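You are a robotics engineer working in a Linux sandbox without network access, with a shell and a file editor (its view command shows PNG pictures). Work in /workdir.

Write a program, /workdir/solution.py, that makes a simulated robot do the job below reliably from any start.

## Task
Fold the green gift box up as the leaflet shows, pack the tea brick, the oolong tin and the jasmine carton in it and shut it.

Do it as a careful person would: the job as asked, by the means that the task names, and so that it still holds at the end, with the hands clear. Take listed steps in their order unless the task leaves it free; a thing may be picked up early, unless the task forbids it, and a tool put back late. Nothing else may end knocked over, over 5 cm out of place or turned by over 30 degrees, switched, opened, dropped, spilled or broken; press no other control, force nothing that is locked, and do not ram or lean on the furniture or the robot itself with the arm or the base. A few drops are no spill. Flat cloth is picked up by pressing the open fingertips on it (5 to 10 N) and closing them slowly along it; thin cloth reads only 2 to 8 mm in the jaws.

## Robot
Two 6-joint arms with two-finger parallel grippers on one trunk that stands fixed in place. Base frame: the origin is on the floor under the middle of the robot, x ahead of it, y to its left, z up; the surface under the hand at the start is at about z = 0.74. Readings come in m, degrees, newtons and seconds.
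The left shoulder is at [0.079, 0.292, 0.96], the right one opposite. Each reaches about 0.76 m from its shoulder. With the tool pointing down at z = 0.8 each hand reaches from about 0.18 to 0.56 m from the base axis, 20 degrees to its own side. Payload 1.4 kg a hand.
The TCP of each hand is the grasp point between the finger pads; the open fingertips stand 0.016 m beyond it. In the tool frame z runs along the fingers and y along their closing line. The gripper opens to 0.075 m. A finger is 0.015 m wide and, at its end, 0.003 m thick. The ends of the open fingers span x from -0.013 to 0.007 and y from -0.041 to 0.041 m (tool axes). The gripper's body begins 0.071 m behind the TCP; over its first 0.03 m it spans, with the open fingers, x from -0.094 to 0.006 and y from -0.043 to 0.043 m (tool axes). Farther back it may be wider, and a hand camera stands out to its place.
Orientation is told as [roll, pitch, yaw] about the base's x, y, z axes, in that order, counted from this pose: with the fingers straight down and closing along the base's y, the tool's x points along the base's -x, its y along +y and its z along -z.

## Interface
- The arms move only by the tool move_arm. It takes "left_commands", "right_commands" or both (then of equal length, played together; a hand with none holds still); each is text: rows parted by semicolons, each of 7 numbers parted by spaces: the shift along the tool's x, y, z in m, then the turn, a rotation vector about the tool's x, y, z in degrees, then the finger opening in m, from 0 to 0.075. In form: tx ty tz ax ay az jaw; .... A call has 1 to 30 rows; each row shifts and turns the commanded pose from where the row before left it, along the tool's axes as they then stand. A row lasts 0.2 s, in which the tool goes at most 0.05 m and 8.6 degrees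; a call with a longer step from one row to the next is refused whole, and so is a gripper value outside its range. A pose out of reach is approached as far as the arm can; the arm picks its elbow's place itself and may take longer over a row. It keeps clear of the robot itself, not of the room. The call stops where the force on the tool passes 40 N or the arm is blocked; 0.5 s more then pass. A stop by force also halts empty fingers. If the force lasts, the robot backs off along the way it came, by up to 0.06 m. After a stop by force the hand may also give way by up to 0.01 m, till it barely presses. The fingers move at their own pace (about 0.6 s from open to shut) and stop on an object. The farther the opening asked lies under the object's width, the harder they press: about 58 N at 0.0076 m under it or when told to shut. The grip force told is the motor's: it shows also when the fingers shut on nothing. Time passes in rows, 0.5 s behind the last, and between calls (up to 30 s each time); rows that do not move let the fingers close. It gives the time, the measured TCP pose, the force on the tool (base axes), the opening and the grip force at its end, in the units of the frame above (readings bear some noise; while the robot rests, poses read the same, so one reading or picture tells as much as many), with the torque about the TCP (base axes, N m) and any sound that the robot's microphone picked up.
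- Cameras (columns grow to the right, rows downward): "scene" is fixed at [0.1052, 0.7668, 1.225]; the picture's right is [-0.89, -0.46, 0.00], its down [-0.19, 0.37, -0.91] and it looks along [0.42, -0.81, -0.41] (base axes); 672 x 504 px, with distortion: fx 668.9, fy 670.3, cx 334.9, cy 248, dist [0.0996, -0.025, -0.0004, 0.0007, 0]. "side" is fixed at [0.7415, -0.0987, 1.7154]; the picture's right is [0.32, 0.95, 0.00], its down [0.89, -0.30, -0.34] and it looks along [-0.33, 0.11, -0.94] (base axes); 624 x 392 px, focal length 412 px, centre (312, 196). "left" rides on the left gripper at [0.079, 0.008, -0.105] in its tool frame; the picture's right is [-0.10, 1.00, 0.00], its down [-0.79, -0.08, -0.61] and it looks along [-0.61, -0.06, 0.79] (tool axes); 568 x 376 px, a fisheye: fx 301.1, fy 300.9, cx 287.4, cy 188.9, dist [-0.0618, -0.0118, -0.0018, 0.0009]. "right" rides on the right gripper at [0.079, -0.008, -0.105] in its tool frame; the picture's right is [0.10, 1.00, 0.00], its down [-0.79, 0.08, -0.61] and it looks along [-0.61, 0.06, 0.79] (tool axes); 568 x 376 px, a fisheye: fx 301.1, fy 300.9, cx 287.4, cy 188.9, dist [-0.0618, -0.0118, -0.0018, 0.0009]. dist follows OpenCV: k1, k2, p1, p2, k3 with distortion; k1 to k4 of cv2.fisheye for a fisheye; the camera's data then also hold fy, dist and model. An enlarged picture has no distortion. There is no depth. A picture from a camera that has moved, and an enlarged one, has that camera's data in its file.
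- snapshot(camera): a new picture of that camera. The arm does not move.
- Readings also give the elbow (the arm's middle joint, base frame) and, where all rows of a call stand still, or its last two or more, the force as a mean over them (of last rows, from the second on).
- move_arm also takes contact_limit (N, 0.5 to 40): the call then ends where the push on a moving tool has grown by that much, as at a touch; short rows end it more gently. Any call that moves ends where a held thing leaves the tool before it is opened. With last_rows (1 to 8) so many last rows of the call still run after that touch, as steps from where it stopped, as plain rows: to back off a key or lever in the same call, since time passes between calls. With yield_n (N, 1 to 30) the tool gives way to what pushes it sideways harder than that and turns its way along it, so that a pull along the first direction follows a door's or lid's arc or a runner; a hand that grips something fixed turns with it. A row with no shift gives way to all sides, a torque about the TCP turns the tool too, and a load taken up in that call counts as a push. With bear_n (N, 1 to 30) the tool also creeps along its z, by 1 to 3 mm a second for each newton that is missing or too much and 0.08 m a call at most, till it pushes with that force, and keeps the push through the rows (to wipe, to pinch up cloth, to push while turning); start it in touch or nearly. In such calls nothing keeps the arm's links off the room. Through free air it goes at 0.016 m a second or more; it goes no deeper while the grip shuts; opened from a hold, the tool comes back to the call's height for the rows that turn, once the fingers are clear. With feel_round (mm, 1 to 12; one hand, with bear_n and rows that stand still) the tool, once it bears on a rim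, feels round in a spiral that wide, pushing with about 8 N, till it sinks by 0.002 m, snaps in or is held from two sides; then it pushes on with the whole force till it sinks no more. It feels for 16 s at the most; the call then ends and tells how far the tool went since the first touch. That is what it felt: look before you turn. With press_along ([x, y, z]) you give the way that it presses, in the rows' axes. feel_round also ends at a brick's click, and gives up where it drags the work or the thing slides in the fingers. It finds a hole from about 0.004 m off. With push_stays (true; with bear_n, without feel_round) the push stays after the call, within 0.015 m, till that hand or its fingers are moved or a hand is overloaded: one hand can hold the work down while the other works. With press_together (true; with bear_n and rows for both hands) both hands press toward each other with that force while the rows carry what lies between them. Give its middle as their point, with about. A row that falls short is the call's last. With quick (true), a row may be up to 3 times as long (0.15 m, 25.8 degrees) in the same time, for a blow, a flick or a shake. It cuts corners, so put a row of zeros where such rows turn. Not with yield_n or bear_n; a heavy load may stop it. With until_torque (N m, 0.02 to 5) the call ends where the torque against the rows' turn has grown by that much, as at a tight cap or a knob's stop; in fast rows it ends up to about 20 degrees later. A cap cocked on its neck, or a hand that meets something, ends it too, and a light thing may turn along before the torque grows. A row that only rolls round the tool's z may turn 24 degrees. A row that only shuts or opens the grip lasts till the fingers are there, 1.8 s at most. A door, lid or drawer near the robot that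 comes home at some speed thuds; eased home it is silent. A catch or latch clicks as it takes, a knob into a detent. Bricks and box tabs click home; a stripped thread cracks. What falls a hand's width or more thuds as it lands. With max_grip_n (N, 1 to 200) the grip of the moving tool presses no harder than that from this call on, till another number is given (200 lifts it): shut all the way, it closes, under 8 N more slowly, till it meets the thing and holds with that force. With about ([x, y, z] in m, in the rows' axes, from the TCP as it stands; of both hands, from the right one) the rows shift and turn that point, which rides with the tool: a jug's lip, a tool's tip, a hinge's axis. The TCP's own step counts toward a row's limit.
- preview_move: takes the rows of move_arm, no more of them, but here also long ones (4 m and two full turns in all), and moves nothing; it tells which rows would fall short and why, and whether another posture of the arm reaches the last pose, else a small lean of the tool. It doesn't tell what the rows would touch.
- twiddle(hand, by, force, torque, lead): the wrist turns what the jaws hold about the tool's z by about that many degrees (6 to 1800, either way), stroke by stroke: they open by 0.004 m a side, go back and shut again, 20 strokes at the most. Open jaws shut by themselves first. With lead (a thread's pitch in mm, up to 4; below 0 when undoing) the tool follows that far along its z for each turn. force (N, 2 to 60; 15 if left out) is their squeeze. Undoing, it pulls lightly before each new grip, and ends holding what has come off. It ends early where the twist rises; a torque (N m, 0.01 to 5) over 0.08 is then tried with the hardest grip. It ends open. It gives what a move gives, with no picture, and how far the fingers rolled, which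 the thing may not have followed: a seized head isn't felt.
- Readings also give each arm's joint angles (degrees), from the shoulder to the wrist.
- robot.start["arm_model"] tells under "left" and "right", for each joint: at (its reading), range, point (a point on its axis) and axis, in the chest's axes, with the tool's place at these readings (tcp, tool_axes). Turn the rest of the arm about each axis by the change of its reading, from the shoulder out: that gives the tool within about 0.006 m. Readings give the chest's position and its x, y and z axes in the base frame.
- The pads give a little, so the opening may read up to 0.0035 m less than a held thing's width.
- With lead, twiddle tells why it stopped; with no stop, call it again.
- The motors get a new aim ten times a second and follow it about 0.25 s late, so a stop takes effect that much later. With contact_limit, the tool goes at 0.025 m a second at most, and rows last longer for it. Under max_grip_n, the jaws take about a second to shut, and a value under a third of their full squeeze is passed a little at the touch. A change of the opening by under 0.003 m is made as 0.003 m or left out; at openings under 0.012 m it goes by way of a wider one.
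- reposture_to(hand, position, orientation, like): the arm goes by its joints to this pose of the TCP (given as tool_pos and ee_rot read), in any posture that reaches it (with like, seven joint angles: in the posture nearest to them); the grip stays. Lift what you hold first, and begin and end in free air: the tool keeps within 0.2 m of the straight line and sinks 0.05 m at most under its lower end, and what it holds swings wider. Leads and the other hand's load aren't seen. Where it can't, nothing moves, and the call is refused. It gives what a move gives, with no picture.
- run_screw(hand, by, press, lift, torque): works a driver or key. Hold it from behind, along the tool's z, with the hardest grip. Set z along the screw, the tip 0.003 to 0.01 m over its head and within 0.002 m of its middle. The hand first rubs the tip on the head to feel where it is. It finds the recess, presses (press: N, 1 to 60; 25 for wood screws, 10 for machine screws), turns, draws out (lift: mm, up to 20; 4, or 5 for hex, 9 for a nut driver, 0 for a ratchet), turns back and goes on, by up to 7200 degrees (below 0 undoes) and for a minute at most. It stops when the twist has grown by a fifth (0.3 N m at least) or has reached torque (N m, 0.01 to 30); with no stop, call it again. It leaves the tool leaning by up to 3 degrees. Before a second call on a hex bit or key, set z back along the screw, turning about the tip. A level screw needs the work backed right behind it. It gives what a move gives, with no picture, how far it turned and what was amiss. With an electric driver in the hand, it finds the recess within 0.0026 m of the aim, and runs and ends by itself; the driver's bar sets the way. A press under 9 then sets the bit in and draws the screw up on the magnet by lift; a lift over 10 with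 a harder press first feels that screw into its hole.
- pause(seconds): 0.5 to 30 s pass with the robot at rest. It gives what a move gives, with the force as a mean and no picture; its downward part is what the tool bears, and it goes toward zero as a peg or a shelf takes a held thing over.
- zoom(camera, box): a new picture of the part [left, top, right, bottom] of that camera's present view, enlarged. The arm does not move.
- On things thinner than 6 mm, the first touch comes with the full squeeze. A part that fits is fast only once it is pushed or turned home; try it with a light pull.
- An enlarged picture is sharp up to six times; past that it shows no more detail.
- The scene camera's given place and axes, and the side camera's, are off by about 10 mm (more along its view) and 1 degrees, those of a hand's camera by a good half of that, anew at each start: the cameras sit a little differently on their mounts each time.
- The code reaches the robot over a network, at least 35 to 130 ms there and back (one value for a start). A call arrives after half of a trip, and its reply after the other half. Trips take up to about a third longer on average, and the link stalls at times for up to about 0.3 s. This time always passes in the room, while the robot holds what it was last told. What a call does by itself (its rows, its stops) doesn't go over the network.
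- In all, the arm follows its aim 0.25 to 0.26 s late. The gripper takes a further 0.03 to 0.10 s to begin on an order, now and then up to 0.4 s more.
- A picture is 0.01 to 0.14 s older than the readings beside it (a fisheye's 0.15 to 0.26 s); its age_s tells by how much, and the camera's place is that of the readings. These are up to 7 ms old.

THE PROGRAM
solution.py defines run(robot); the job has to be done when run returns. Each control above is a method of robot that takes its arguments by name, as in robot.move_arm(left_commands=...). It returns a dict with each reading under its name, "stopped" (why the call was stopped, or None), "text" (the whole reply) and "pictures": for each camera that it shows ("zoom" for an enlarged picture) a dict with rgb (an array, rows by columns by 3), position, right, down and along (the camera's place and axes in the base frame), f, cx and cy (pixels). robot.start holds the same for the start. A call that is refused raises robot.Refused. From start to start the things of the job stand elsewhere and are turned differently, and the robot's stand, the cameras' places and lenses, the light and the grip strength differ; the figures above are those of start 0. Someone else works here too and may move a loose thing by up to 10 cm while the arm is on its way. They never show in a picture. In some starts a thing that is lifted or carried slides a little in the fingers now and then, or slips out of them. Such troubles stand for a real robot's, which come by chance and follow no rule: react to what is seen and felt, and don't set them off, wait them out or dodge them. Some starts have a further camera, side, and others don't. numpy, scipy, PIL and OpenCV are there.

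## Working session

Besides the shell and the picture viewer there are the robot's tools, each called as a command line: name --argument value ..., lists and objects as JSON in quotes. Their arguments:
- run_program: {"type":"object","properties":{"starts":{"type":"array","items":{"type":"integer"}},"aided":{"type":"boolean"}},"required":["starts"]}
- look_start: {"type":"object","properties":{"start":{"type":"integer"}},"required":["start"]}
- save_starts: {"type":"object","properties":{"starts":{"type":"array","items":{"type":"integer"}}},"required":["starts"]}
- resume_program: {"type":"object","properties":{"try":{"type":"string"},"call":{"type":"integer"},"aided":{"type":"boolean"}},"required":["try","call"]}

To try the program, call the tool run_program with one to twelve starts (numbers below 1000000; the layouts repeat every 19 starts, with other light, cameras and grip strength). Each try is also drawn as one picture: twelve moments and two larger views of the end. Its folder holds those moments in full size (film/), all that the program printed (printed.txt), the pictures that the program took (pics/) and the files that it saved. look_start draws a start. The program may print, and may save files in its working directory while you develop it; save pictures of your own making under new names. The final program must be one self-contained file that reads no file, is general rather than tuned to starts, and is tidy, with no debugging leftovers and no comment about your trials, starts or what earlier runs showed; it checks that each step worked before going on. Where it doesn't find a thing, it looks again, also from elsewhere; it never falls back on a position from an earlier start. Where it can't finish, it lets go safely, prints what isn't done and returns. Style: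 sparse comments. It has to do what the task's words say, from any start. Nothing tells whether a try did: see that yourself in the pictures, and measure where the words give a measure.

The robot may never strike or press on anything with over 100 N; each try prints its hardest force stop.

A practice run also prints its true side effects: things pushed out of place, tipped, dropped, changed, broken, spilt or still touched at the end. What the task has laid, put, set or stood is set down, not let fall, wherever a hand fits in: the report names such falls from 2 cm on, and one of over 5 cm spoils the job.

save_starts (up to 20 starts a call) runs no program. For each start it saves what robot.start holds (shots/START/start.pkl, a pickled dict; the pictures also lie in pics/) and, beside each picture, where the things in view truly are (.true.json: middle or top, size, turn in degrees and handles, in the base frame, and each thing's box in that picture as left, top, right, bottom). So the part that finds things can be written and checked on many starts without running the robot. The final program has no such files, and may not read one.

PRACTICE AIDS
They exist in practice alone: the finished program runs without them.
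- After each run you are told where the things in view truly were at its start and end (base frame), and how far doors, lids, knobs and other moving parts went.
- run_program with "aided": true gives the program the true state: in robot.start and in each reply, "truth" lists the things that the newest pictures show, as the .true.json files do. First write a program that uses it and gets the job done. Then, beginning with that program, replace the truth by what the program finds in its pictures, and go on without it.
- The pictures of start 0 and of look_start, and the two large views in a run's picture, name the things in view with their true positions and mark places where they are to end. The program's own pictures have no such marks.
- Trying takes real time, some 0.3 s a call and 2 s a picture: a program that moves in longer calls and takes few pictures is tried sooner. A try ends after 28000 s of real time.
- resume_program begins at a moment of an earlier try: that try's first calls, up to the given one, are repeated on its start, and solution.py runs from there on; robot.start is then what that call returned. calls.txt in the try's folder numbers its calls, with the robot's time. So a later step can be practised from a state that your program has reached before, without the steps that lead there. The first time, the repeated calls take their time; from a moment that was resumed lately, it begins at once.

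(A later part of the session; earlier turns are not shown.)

```bash
cd /workdir/dev; cat s70_fold.py s90_task.py
```

```text
SPOTS = np.array([(x, y, 0.003) for x, y in [(0, -.08), (0, 0), (0, .08), (0, .16), (0, .2), (0, .24)]]
                 + [(s * x, y, 0.003) for s in (-1, 1) for x, y in
                    [(.06, -.08), (.06, 0), (.06, .08), (.06, .14), (.06, .19), (.05, .24), (.12, -.025), (.12, .025), (.18, -.02), (.18, .02)]])


class Folder(Watcher):
    def crease(self, name):
        return Crease(self.box, name, self.angles)

    def finger(self, hand, p, force=(0, 0, 0), lean=25):
        """Shut fingers that point down at p (base frame), leaning to their own side."""
        return Way(attitude((0.15, -self.arms[hand].side * np.tan(np.radians(lean)), -1), -X), p, force, jaw=0)

    def slide_blank(self, goal):
        """One stroke of two fingertips that takes the flat blank toward the goal."""
        start, turn = self.box, wrap(yaw_of(goal) - yaw_of(self.box))
        turn += np.clip(turn / 2, -6, 6)  # the fingertips slip a little
        share = 1 / np.ceil(abs(turn) / 50 + 1e-6)
        first, last = apply(start, CENTROID), apply(goal, CENTROID)
        track = [pose(rot(Z, yaw_of(start) + turn * u), first + (last - first) * u) @ pose(p=-CENTROID)
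                 for u in np.linspace(0, share, 6)]
        spots = np.array([apply(M, SPOTS) for M in track])
        off = np.abs(spots[..., 0] - 0.39).max(0)
        apart = (spots[:, :, None, 1] - spots[:, None, :, 1]).min(0)
        left, right = (np.array([min(self.ease(hand, self.finger(hand, a), self.finger(hand, b)), 0.8) for a, b in zip(*spots[::5])])
                       for hand in self.arms)
        merit = np.minimum(apart, 0.24) - 0.2 * apart - 1.2 * np.maximum(off[:, None], off) + 0.6 * (left[:, None] + right)
        pair = np.unravel_index(np.argmax(merit), merit.shape)
        lines = {hand: spots[:, k] for hand, k in zip(self.arms, pair)}
        self.go({hand: [self.finger(hand, line[0] + lift * Z) for lift in (0.06, 0.012)] for hand, line in lines.items()})
        self.go({hand: self.finger(hand, line[0], -5 * Z) for hand, line in lines.items()}, step=0.01)
        for hand, line in lines.items():
            line += self.arms[hand].place() - line[0]
        pull = {hand: unit(line[-1] - line[-2]) * 2.5 - 5 * Z for hand, line in lines.items()}
        self.go({hand: [self.finger(hand, b, unit(b - a) * 2.5 - 5 * Z) for a, b in zip(line, line[1:])]
                 for hand, line in lines.items()}, step=0.012)
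        for _ in range(3 * (share == 1)):
            lag = {hand: (line[-1] - self.arms[hand].place()) * (1, 1, 0) for hand, line in lines.items()}
            if np.abs(list(lag.values())).max() > 0.005:
                pull = {hand: pull[hand] + np.clip(lag[hand] * 150, -2, 2) for hand in lines}
                self.go({hand: self.finger(hand, line[-1], pull[hand]) for hand, line in lines.items()}, step=0.008)
        self.go({hand: [self.finger(hand, arm.place() + lift * Z) for lift in (0.002, 0.06)] for hand, arm in self.arms.items()},
                step=0.015)

    def pinch(self, hand, name, length, tilt, grip, pitch=0, x=0.):
        """Takes a lying panel between its crease and its edge and tips the hand to raise it."""
        crease, arm = self.crease(name), self.arms[hand]
        inside = min((OPEN - length) * 0.6, 0.013)

        def way(tip, width, inside, press=0., lift=0., jaw=None, share=0.):
            R = crease.astride(90 + tip, pitch)
            inner = finger(R, -crease.out, width)
            way = Way(R, crease.point(180, inside, x) + (HALF + lift) * Z, -press * Z, jaw, inner)
            way.at = inner + (TIP - inner) * share
            return way

        self.travel({hand: way(-3, OPEN, inside, lift=0.065, jaw=OPEN)})
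        self.go({hand: way(-3, OPEN, inside, lift=0.004)})
        self.settle(hand)
        self.go({hand: way(-3, OPEN, inside, 22, share=0.2)}, step=0.01)
        self.go({hand: way(-3, length + inside - 0.002, inside - 0.002, 22, jaw=0.03, share=0.2)}, hold=5, max_grip_n=min(grip, 16))
        if arm.width > length * np.cos(np.radians(self.angles[name])) - 0.008:
            for tip, force in ((10, min(grip, 16)), (tilt, grip)):
                self.go({hand: way(tip, arm.width, 0.003, 21)}, step=0.005, turn=3, max_grip_n=force)
            self.call('pause', seconds=4)
        else:
            tilt = 0
        self.go({hand: way(tilt, OPEN, 0.006, 2, jaw=OPEN)}, hold=2)
        self.go({hand: [way(0, OPEN, inside, lift=0.01), way(0, OPEN, inside, lift=0.08)]}, max_grip_n=200)

    def sweep(self, hand, crease, start, end, way, force=0., inward=0., stride=10):
        """Pushes a panel round along way(angle), harder wherever it lags, and tells how far it got."""
        arm, angle = self.arms[hand], start
        for _ in range(20):
            asked = min(angle + stride, end + 1)
            aim, normal = way(asked), crease.ray(asked + 90)
            aim.force = force * (normal - inward * crease.ray(asked))
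            self.go({hand: aim}, step=0.012)
            lag = (apply(aim.pose, aim.at) - arm.place(aim.at)) @ normal
            angle = asked - np.degrees(lag / crease.radius(arm.place(aim.at)))
            if angle > end - 1.5 or arm.push(aim.at) @ normal > 20:
                break
            force = max(force + min(lag / arm.give(normal, aim.at), 4), 0)
        return angle

    def tuck_height(self):
        return apply(panel_frames(self.angles)['tuck'], (0, 0.267, 0))[2]

    def fold_back_wall(self, end):
        """The left hand holds the base while the right one gets under the lid and lays the back wall over."""
        crease, rest = self.crease('back'), self.angles['back']
        lying = rest < 42

        def holder(lift, press=0.):
            spot = crease.point(180, 0.07 if lying else 0.097, 0.01)
            return Way(crease.astride(124 if lying else 142, 10), spot + (HALF + lift) * Z, -press * Z, 0)

        def under(radius, angle, tool, force=0., gap=0.):
            return Way(crease.astride(tool, 10), crease.point(angle, radius, 0.01, 0.004 + gap), force * crease.ray(angle + 90), 0)

        def pusher(angle, radius=0.046, force=0., gap=0.):
            return under(radius, angle, np.interp(angle, (65, 110, 155), (28, 32, 68)), force, gap)

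        self.go({LEFT: [holder(0.08), holder(0.01)]})
        self.go({LEFT: holder(0, 12 if lying else 9)}, step=0.01)
        if lying:
            low = np.interp(self.tuck_height(), (0.008, 0.02), (2.1, 3.4))
            self.go({RIGHT: [under(0.25, 18, 36), under(0.228, low + 1, 36)]})
            self.go({RIGHT: under(0.226, low, 36)})
            self.settle(RIGHT)
            self.go({RIGHT: under(0.201, low + 0.6, 36)}, step=0.005)
            arc = [(0.185, 15, 33), (0.168, 35, 25), (0.152, 55, 24), (0.145, 75, 25), (0.145, 95, 28), (0.145, 114, 32)]
            self.go({RIGHT: [under(*a, 2) for a in arc]}, step=0.02)
            self.call('pause', seconds=4)
            self.go({RIGHT: [under(*a) for a in arc[:1:-1]] + [under(0.2, 30, 35)]})
        else:
            self.go({RIGHT: [under(0.2, 30, 35), pusher(rest, 0.045, gap=0.02), pusher(rest, gap=0.005)]})
            self.settle(RIGHT)
            reached = self.sweep(RIGHT, crease, max(rest, 65), end, pusher)
            self.call('pause', seconds=8)
            self.go({RIGHT: [pusher(angle) for angle in np.linspace(reached, 60, 6)] + [under(0.2, 30, 35)]}, step=0.015)
        self.go({LEFT: [holder(0.002), holder(0.06)]}, step=0.015)

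    def fold_front_wall(self, end):
        """The left hand takes the front wall by its faces and lays it over; the right one keeps the box from sliding."""
        crease, back, rest = self.crease('front'), self.crease('back'), self.angles['front']

        def grip(angle, radius=0.043, jaw=0., down=0.):
            return Way(crease.astride(max(angle, 38), 22), crease.point(angle, radius, 0.015), -down * Z, jaw)

        def pusher(angle, tool=None, jaw=0.03):
            R = crease.astride(tool or np.interp(angle, (120, 155), (95, 72)), 22)
            return Way(R, crease.point(angle, 0.046, 0.015, 0.002), jaw=jaw, at=finger(R, crease.out, jaw))

        def stop(gap, lift, force=(0, 0, 0)):
            return Way(back.astride(33, 10), back.point(0, 0.004 + gap, 0.015) + lift * Z, force, 0)

        self.go({LEFT: [grip(max(rest, 50), 0.12, 0.026), grip(rest, 0.075, 0.026), grip(rest, jaw=0.026)],
                 RIGHT: [stop(0.12, 0.1), stop(0.03, 0.02), stop(0.008, 0.004)]})
        self.settle(LEFT, RIGHT)
        self.go({LEFT: grip(max(rest, 38), down=4)}, hold=4)
        self.go({LEFT: [grip(a, down=np.interp(a, (40, 90, 118), (5, 8, 12))) for a in np.linspace(max(rest, 38), 118, 7)]},
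                step=0.008, turn=5)
        self.go({RIGHT: [stop(0, 0.002, -2 * back.out), stop(0, 0, -3 * back.out - 6 * Z)]}, step=0.005)
        self.go({LEFT: [pusher(120, 116, 0.012), pusher(120, 116, 0.012), pusher(122)]}, turn=5)
        reached = self.sweep(LEFT, crease, 122, end, pusher, 1.5, 0.15)
        self.call('pause', seconds=8)
        self.go({LEFT: [pusher(a) for a in np.linspace(reached, 95, 5)] + [grip(90, jaw=0.03), grip(90, 0.1, 0.03)]}, step=0.012)
        self.go({RIGHT: [stop(0.006, 0.006), stop(0.12, 0.1)]})

    def at(self, x, y, z=0.):
        return apply(self.box, (x, y, z))

    def aim(self, along, stalk):
        return attitude(self.box[:3, :3] @ along, self.box[:3, :3] @ stalk)

    def turn_box(self, goal):
        """The right hand takes the front wall by its faces and slides the box round to the goal."""
        crease, start = self.crease('front'), self.box
        turn = wrap(yaw_of(goal) - yaw_of(start))

        def way(share, lift=0., jaw=0.):
            box = pose(rot(Z, turn * share) @ start[:3, :3], start[:3, 3] + share * (goal - start)[:3, 3])
            spot = apply(box @ inv(start), crease.point(self.angles['front'], 0.042)) + 0.04 * box[:3, 0]
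            return Way(attitude(-Z, box[:3, 0]), spot + lift * Z, jaw=jaw)

        self.travel({RIGHT: way(0, 0.06, 0.035)})
        self.go({RIGHT: way(0, jaw=0.035)})
        self.settle(RIGHT)
        self.jaws(RIGHT, 0)
        held = self.arms[RIGHT].width > 0.001
        if held:
            self.go({RIGHT: [way(u) for u in np.linspace(0, 1, 6)]}, step=0.015, turn=6)
            self.box = goal
        self.jaws(RIGHT, 0.035)
        self.go({RIGHT: way(float(held), 0.09, 0.035)})

    def hold_base(self, side, x=0.025, jaw=0.054):
        """The hand on this side pins the base, its open jaws propping the long walls; returns the ways that let go."""
        hand, R = RIGHT if side > 0 else LEFT, self.aim((-side * 0.5, 0, -1), side * X)

        def way(back, lift, jaw, press=0.):
            return Way(R, self.at(side * (x + back), 0, 0.003 + lift), -press * Z, jaw, TIP + 0.006 * X)

        self.travel({hand: way(0.07, 0.1, 0.03)})
        self.go({hand: way(0, 0.008, 0.03)})
        self.settle(hand)
        self.go({hand: way(0, -0.001, jaw, 3)}, step=0.005)
        self.go({hand: way(0, 0, jaw, 21)}, step=0.01)
        return {hand: [way(0, 0, jaw, 2), way(0, 0.012, 0.03), way(0.07, 0.1, 0.03)]}

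    def fold_ear(self, name, end):
        """A fingertip swings the ear round past its place, so that it springs back to a right angle."""
        (kind, side), crease, rest = name, self.crease(name), self.angles[name]
        hand, back = RIGHT if side > 0 else LEFT, kind == 'back ear'

        def way(angle, gap=0., lift=0.):
            yaw = np.interp(angle, (-25, 60, 152), (-10, 5, 42) if back else (5, -5, -15))
            roll = np.interp(angle, (60, 152), (-45, -63)) if back else np.interp(angle, (-25, 60), (-18, 0))
            along = rot(Z, -yaw * side) @ rot(Y, -side * (43 if back else 55)) @ (-side * X)
            R = self.aim(along, rot(along, roll * side) @ Z)
            p = crease.point(angle, 0.038, 0, np.interp(angle, (0, 90), (0.014, 0.005)) + gap)
            return Way(R, p + crease.ahead * (TABLE + 0.031 + lift - p[2]), jaw=0)

        self.travel({hand: way(rest, 0.03, 0.06)})
        self.go({hand: way(rest, 0.015)})
        self.go({hand: [way(a) for a in np.linspace(rest, end, 10)]}, step=0.012)
        self.settle(hand)
        self.call('pause', seconds=7)
        self.go({hand: [way(a) for a in np.linspace(end, 80, 5)] + [way(70, 0.02, 0.08)]}, step=0.015)

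    def roll(self, side):
        """One hand holds the box by its front wall; the other gets under the side wall and rolls it into the slots."""
        hand, other = (RIGHT, LEFT)[::side]
        a, start, across = self.angles, self.box, self.box[:3, 0] * side
        wall, front = lambda: self.crease(('outer', side)), self.crease('front')

        def holder(angle, radius=0.03, jaw=0., tip=0., press=0.):
            turn, heel = rot(start[:3, 0], -tip), apply(start, (0, 0.055, 0))
            R = attitude(across * 0.5 - front.ray(angle), -across)
            return Way(turn @ R, heel + turn @ (front.point(angle, radius) - across * 0.045 - heel), -press * Z, jaw)

        def track():
            self.box = pose(p=0.85 * across * ((self.arms[other].place() - anchor) @ across)) @ start

        def nudge(angle, x=0.112):
            return Way(wall().astride(38), self.crease('back').point(angle, 0.112, 0, 0.008) + x * across, jaw=0)

        def scoop(radius, lift):
            return Way(wall().astride(38, 20), wall().point(0, radius, -0.02) + lift * Z, jaw=0)

        def lifter(angle, radius=0.045, lift=0.):
            R = wall().astride(max(angle - 16, 32), 20)
            return Way(R, wall().point(angle, radius, -0.02, 0.002) + lift * Z, jaw=0.07, at=finger(R, across, 0.07))

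        def way(outer, top, inner, tool, jaw=None, radius=0.04, force=0., lift=0.):
            fold = Crease(self.box, ('inner', side), {('outer', side): outer, ('top', side): top})
            R, p = wall().astride(tool, 20), fold.point(inner, radius, -0.02, 0.002)
            if jaw is None:
                jaw = ((wall().origin - p) @ across + HALF) / np.sin(np.radians(tool))
            return Way(R, p + lift * Z, force * fold.ray(inner + 80), jaw, finger(R, -across, jaw))

        self.clicks = 0
        self.travel({other: holder(a['front'], 0.09, 0.035)})
        self.go({other: holder(a['front'], jaw=0.035)})
        self.settle(other)
        self.jaws(other, 0)
        if self.arms[other].width < 0.001:
            raise Hitch('the front wall was missed')
        anchor = self.arms[other].place()
        self.go({other: [holder(91), holder(91, press=8)]}, step=0.008)
        if a['back'] < 84:
            behind = min(a['back'], 80) - 9
            self.travel({hand: nudge(behind, 0.16)})
            self.go({hand: nudge(behind)})
            self.go({hand: nudge(99)}, step=0.012, hold=3)
            self.go({hand: [nudge(behind), nudge(behind, 0.16)]})
        if a['top', side] + a['inner', side] < 50:
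            self.travel({hand: scoop(0.15, 0.05)})
            self.go({hand: scoop(0.14, 0.005)})
            self.settle(hand)
            self.go({other: [holder(90), holder(90, tip=13)]}, step=0.008)
            self.go({hand: scoop(0.11, 0.004)}, step=0.008)
            self.go({other: [holder(90, press=2), holder(90, press=14)]}, step=0.008)
            track()
            self.go({hand: [way(15, 4, 4, 35, 0), way(35, 7, 7, 33, 0), way(55, 8, 8, 33, 0, 0.035), way(75, 8, 8, 35, 0, 0.028),
                            way(90, 8, 8, 40, 0, 0.025), way(90, 20, 12, 50, 0, 0.025, 2), way(90, 35, 12, 65, 0, 0.025, 2)]}, step=0.012)
            track()
            self.go({hand: [way(90, 35, 12, 65, jaw, 0.025, 1) for jaw in np.linspace(0.004, 0.052, 13)]})
            track()
            self.go({hand: way(90, 68, 12, 70, 0.052, 0.025, 2)}, step=0.008)
        else:
            low = max(a['outer', side] - 18, 9)
            self.go({other: holder(90, press=14)}, step=0.008)
            track()
            self.travel({hand: lifter(low, 0.1, 0.03)})
            self.go({hand: [lifter(low, 0.08)] + [lifter(angle) for angle in np.linspace(low, 92, 7)]}, step=0.01)
        for hem in range(100, 181, 10):
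            radius, tool = np.interp(hem, (100, 135, 180), (0.027, 0.046, 0.04)), np.interp(hem, (100, 140, 180), (74, 83, 90))
            top = np.interp(hem, (130, 170), (90, 72))
            track()
            self.go({hand: way(90, top, hem - top, tool, radius=radius, force=3)}, step=0.008)
        for _ in range(20):
            self.go({hand: way(90, 70, 110, 90, 0.002, 0.04)}, hold=4)
            if self.arms[hand].width < 0.0105:
                break
        for jaw in (0.0095, 0.0101, 0.009, 0.0098, 0.0106):
            if self.clicks < 2:
                self.go({hand: way(90, 90, 90, 90, 0.004, 0.05)}, hold=3)
                self.jaws(hand, jaw, hold=4)
        jaw = 0.03 if self.clicks else OPEN
        self.go({hand: way(90, 90, 90, 90, jaw, 0.05)}, hold=2)
        self.go({hand: way(90, 90, 90, 90, jaw, 0.05, lift=0.07), other: holder(90)}, step=0.015)
        self.go({other: [holder(90, jaw=0.035)] * 3 + [holder(90, 0.11, 0.035)]}, step=0.02)

    def press_wall(self, side):
        """A fingertip on the rolled wall pushes its tabs down into the slots."""
        hand, R = RIGHT if side > 0 else LEFT, self.aim((0, 0.35, -1), side * X)
        way = lambda lift, press=0.: Way(R, self.at(side * 0.0875, -0.01, 0.062 + lift), -press * Z, 0, TIP + 0.001 * X)
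        self.travel({hand: way(0.05)})
        self.go({hand: way(0.006)})
        self.settle(hand)
        self.go({hand: [way(0, 3), way(0, 22)]}, step=0.008, hold=2)
        self.go({hand: [way(0), way(0.05)]}, step=0.015)


def finger(R, toward, width):
    """The inside of that fingertip which lies on the side `toward`, in tool axes."""
    return TIP + Y * np.sign(R[:, 1] @ toward) * width / 2


GRIPS = 16, 12, 22
ITEMS = {'tea brick': (-0.03, -0.03), 'oolong tin': (0.03, -0.003), 'jasmine carton': (0.046, 0.044)}


class Task(Closer):
    def __init__(self, robot):
        super().__init__(robot)
        self.middle = 0.38

    def repeat(self, tries, what, done, attempt, check=None):
        """Attempts a step, and looks at the outcome, until it is done."""
        for count in range(tries):
            if done():
                return
            try:
                attempt(count)
            except Hitch:
                self.withdraw()
            (check or self.look)()
        if not done():
            raise GiveUp(what)

    def survey(self):
        self.locate_blank()
        self.calibrate(3)
        self.middle = np.clip(apply(self.box, box_points({}))[:, 0].max() - 0.225, 0.355, 0.405)
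        self.find_items(ITEMS)

    def room(self, spot, name):
        return min(np.linalg.norm((M - spot)[:2, 3]) for other, M in self.items.items() if other != name)

    def handy(self, name):
        return abs(self.items[name][1, 3]) > 0.2 and self.packing_grip(name)[0] > 0.35

    def stow(self, name):
        """Sets the item down beside the work, out of the hands' way and ready to be picked up."""
        x, y, _ = self.items[name][:3, 3]
        row = 0.41 if y > 0 else -0.455
        spots = [flat_pose(far, row + np.sign(row) * out, -90) for far in np.arange(0.39, 0.52, 0.02) for out in (0, 0.03, 0.06, -0.12)]
        spots.sort(key=lambda M: abs(M[1, 3] - row) + 0.2 * abs(M[0, 3] - x) - 10 * min(self.room(M, name), 0.1))
        grips = sorted(self.grips(name), key=lambda grip: -min(grip[0], 0.7))[:4]
        if grips[0][0] < 0.36:
            return self.drag(name)
        self.shift(name, *first_good((self.way_to(spot, name, *grip) for spot in spots for grip in grips), 0.35)[1:])

    def clear_table(self):
        for name in sorted(ITEMS, key=lambda name: -abs(self.items[name][1, 3])):
            self.repeat(9, f'the {name} could not be set aside',
                        lambda: not -0.43 < self.items[name][1, 3] < 0.385 and self.handy(name),
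                        lambda _: self.stow(name), lambda: self.find_again(name))

    def place_blank(self):
        """Slides the blank sideways on, so that each hand faces one of the long walls."""
        goal = flat_pose(self.middle, 0, 180)
        slide = lambda *within: self.repeat(14, 'the blank could not be slid into place', lambda: close_to(self.box, goal, *within),
                                            lambda _: self.slide_blank(goal), self.locate_blank)
        self.locate_blank()
        slide(0.02, 7)
        self.calibrate(7)
        slide(0.03, 10)
        self.take_sights()
        self.look()

    def raise_long_walls(self):
        a = self.angles

        def back(count):
            if a['back'] < 42 and self.tuck_height() < (0.0095 if count < 6 else 0.007):
                self.expect({'tuck': a['tuck'] + 6})
                self.pinch(RIGHT, 'tuck', 0.0508, 25 if count else 18, GRIPS[count % 3])
            else:
                self.expect({'back': 57 if a['back'] < 42 else 85})
                self.fold_back_wall(162)

        def front(count):
            if a['front'] < 20:
                self.expect({'front': a['front'] + 8})
                self.pinch(LEFT, 'front', 0.0575, 30 if count else 18, GRIPS[count % 3], 15 if count else 0, 0.02)
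            else:
                self.expect({'front': 88})
                self.fold_front_wall(155 if a['front'] < 45 else 162)

        self.repeat(14, 'the back wall is not up', lambda: a['back'] > 72, back)
        self.repeat(14, 'the front wall is not up', lambda: a['front'] > 72, front)

    def square_box(self):
        goal = flat_pose(0.365, 0, -90, self.box[2, 3])
        self.repeat(4, 'the box could not be turned to the robot', lambda: close_to(self.box, goal, 0.016, 6), lambda _: self.turn_box(goal))

    def fold_ears(self, side):
        out = lambda: [name for name in (('back ear', side), ('front ear', side)) if self.angles[name] < 72]

        def fold(count):
            self.square_box()
            self.expect(dict.fromkeys(out(), 87))
            let_go = self.hold_base(-side)
            for ear in out():
                self.fold_ear(ear, 155 + 3 * count)
            self.go(let_go)

        self.repeat(4, 'an ear is not folded in', lambda: not out(), fold)

    def roll_wall(self, side):
        a = self.angles
        rolled = {('outer', side): 90, ('top', side): 84, ('inner', side): 96, ('front ear', side): 90, ('back ear', side): 90}
        standing = lambda: a['outer', side] > 80 and a['top', side] + a['inner', side] > 160

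        def roll(_):
            self.square_box()
            self.expect({**rolled, 'front': 90, 'back': 90})
            self.press_wall(side) if standing() else self.roll(side)
            if self.clicks >= 2:
                self.fix(rolled)

        self.repeat(6, 'a side wall is not locked', lambda: standing() and ('top', side) not in self.loose, roll)

    def packed(self, name):
        return (np.abs(apply(inv(self.box), self.items[name][:3, 3])[:2]) < (0.075, 0.04)).all()

    def pack_item(self, name):
        def put(_):
            self.square_box()
            self.pack(name, *ITEMS[name]) if self.handy(name) else self.stow(name)

        def check():
            self.look()
            if not (any(self.note_item(name, view, self.at(0, 0, 0.003), 0.07) for view in self.close_views) and self.packed(name)):
                self.find_again(name)

        self.fix({'front': 90, 'back': 90})
        self.repeat(9, f'the {name} is not in the box', lambda: self.packed(name), put, check)

    def fold_in_wing(self, side):
        def fold(count):
            self.square_box()
            self.expect({('wing', side): 91})
            self.fold_wing(side, 158 + 4 * count)

        self.repeat(4, 'a wing of the lid is not folded', lambda: self.angles['wing', side] > 84, fold)
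        self.fix({('wing', side): 91})

    def shut_lid(self):
        a = self.angles

        def shut(count):
            if a['lid'] < 8:
                self.square_box()
            bent = a['tuck'] > 56
            self.expect({'lid': 90, 'tuck': 90} if bent else {'lid': -13, 'tuck': 65})
            if a['lid'] > 58 and a['tuck'] > 85:
                return self.press_lid()
            let_go = self.pin_wall(-0.085, -0.04) if bent else self.pin_wall(-0.074, -0.035)
            self.lead_tuck() if bent else self.bend_tuck(120 + 4 * count)
            self.go(let_go)

        self.repeat(7, 'the lid is not shut', lambda: a['lid'] > 87, shut)

    def steps(self):
        sides = {RIGHT: 1, LEFT: -1}.items()
        return ([('find the blank and the teas', self.survey), ('set the teas aside', self.clear_table),
                 ('slide the blank into place', self.place_blank), ('raise the long walls', self.raise_long_walls)]
                + [(f'fold in the {word} ears', partial(self.fold_ears, side)) for word, side in sides]
                + [(f'roll and lock the {word} wall', partial(self.roll_wall, side)) for word, side in sides]
                + [(f'pack the {name}', partial(self.pack_item, name)) for name in ITEMS]
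                + [(f'fold the {word} wing', partial(self.fold_in_wing, side)) for word, side in sides]
                + [('shut the lid', self.shut_lid)])

    def perform(self, step):
        """Every step first sees what is left to do, so it can be begun anew after a hitch."""
        try:
            step()
        except Hitch:
            self.withdraw()
            step()

    def let_go(self):
        """Lowers a held item till it rests, opens the hands and takes them away."""
        for hand, arm in self.arms.items():
            if self.carrying and 0.03 < arm.width < 0.06:
                with suppress(Hitch):
                    self.go({hand: Way(arm.pose[:3, :3], np.r_[arm.place()[:2], TABLE + 0.007])}, step=0.008, contact_limit=12)
                self.jaws(hand, arm.width + 0.015, hold=3)
        self.carrying = False
        self.withdraw()
        self.park()


def run(robot):
    task = Task(robot)
    steps = task.steps()
    for count, (_, step) in enumerate(steps):
        try:
            task.perform(step)
        except Exception as trouble:
            with suppress(Hitch):
                task.let_go()
            print(f'Stopped: {trouble}. Not done:', ', '.join(what for what, _ in steps[count:]))
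            return
    print('The box is folded, packed and shut.')
```

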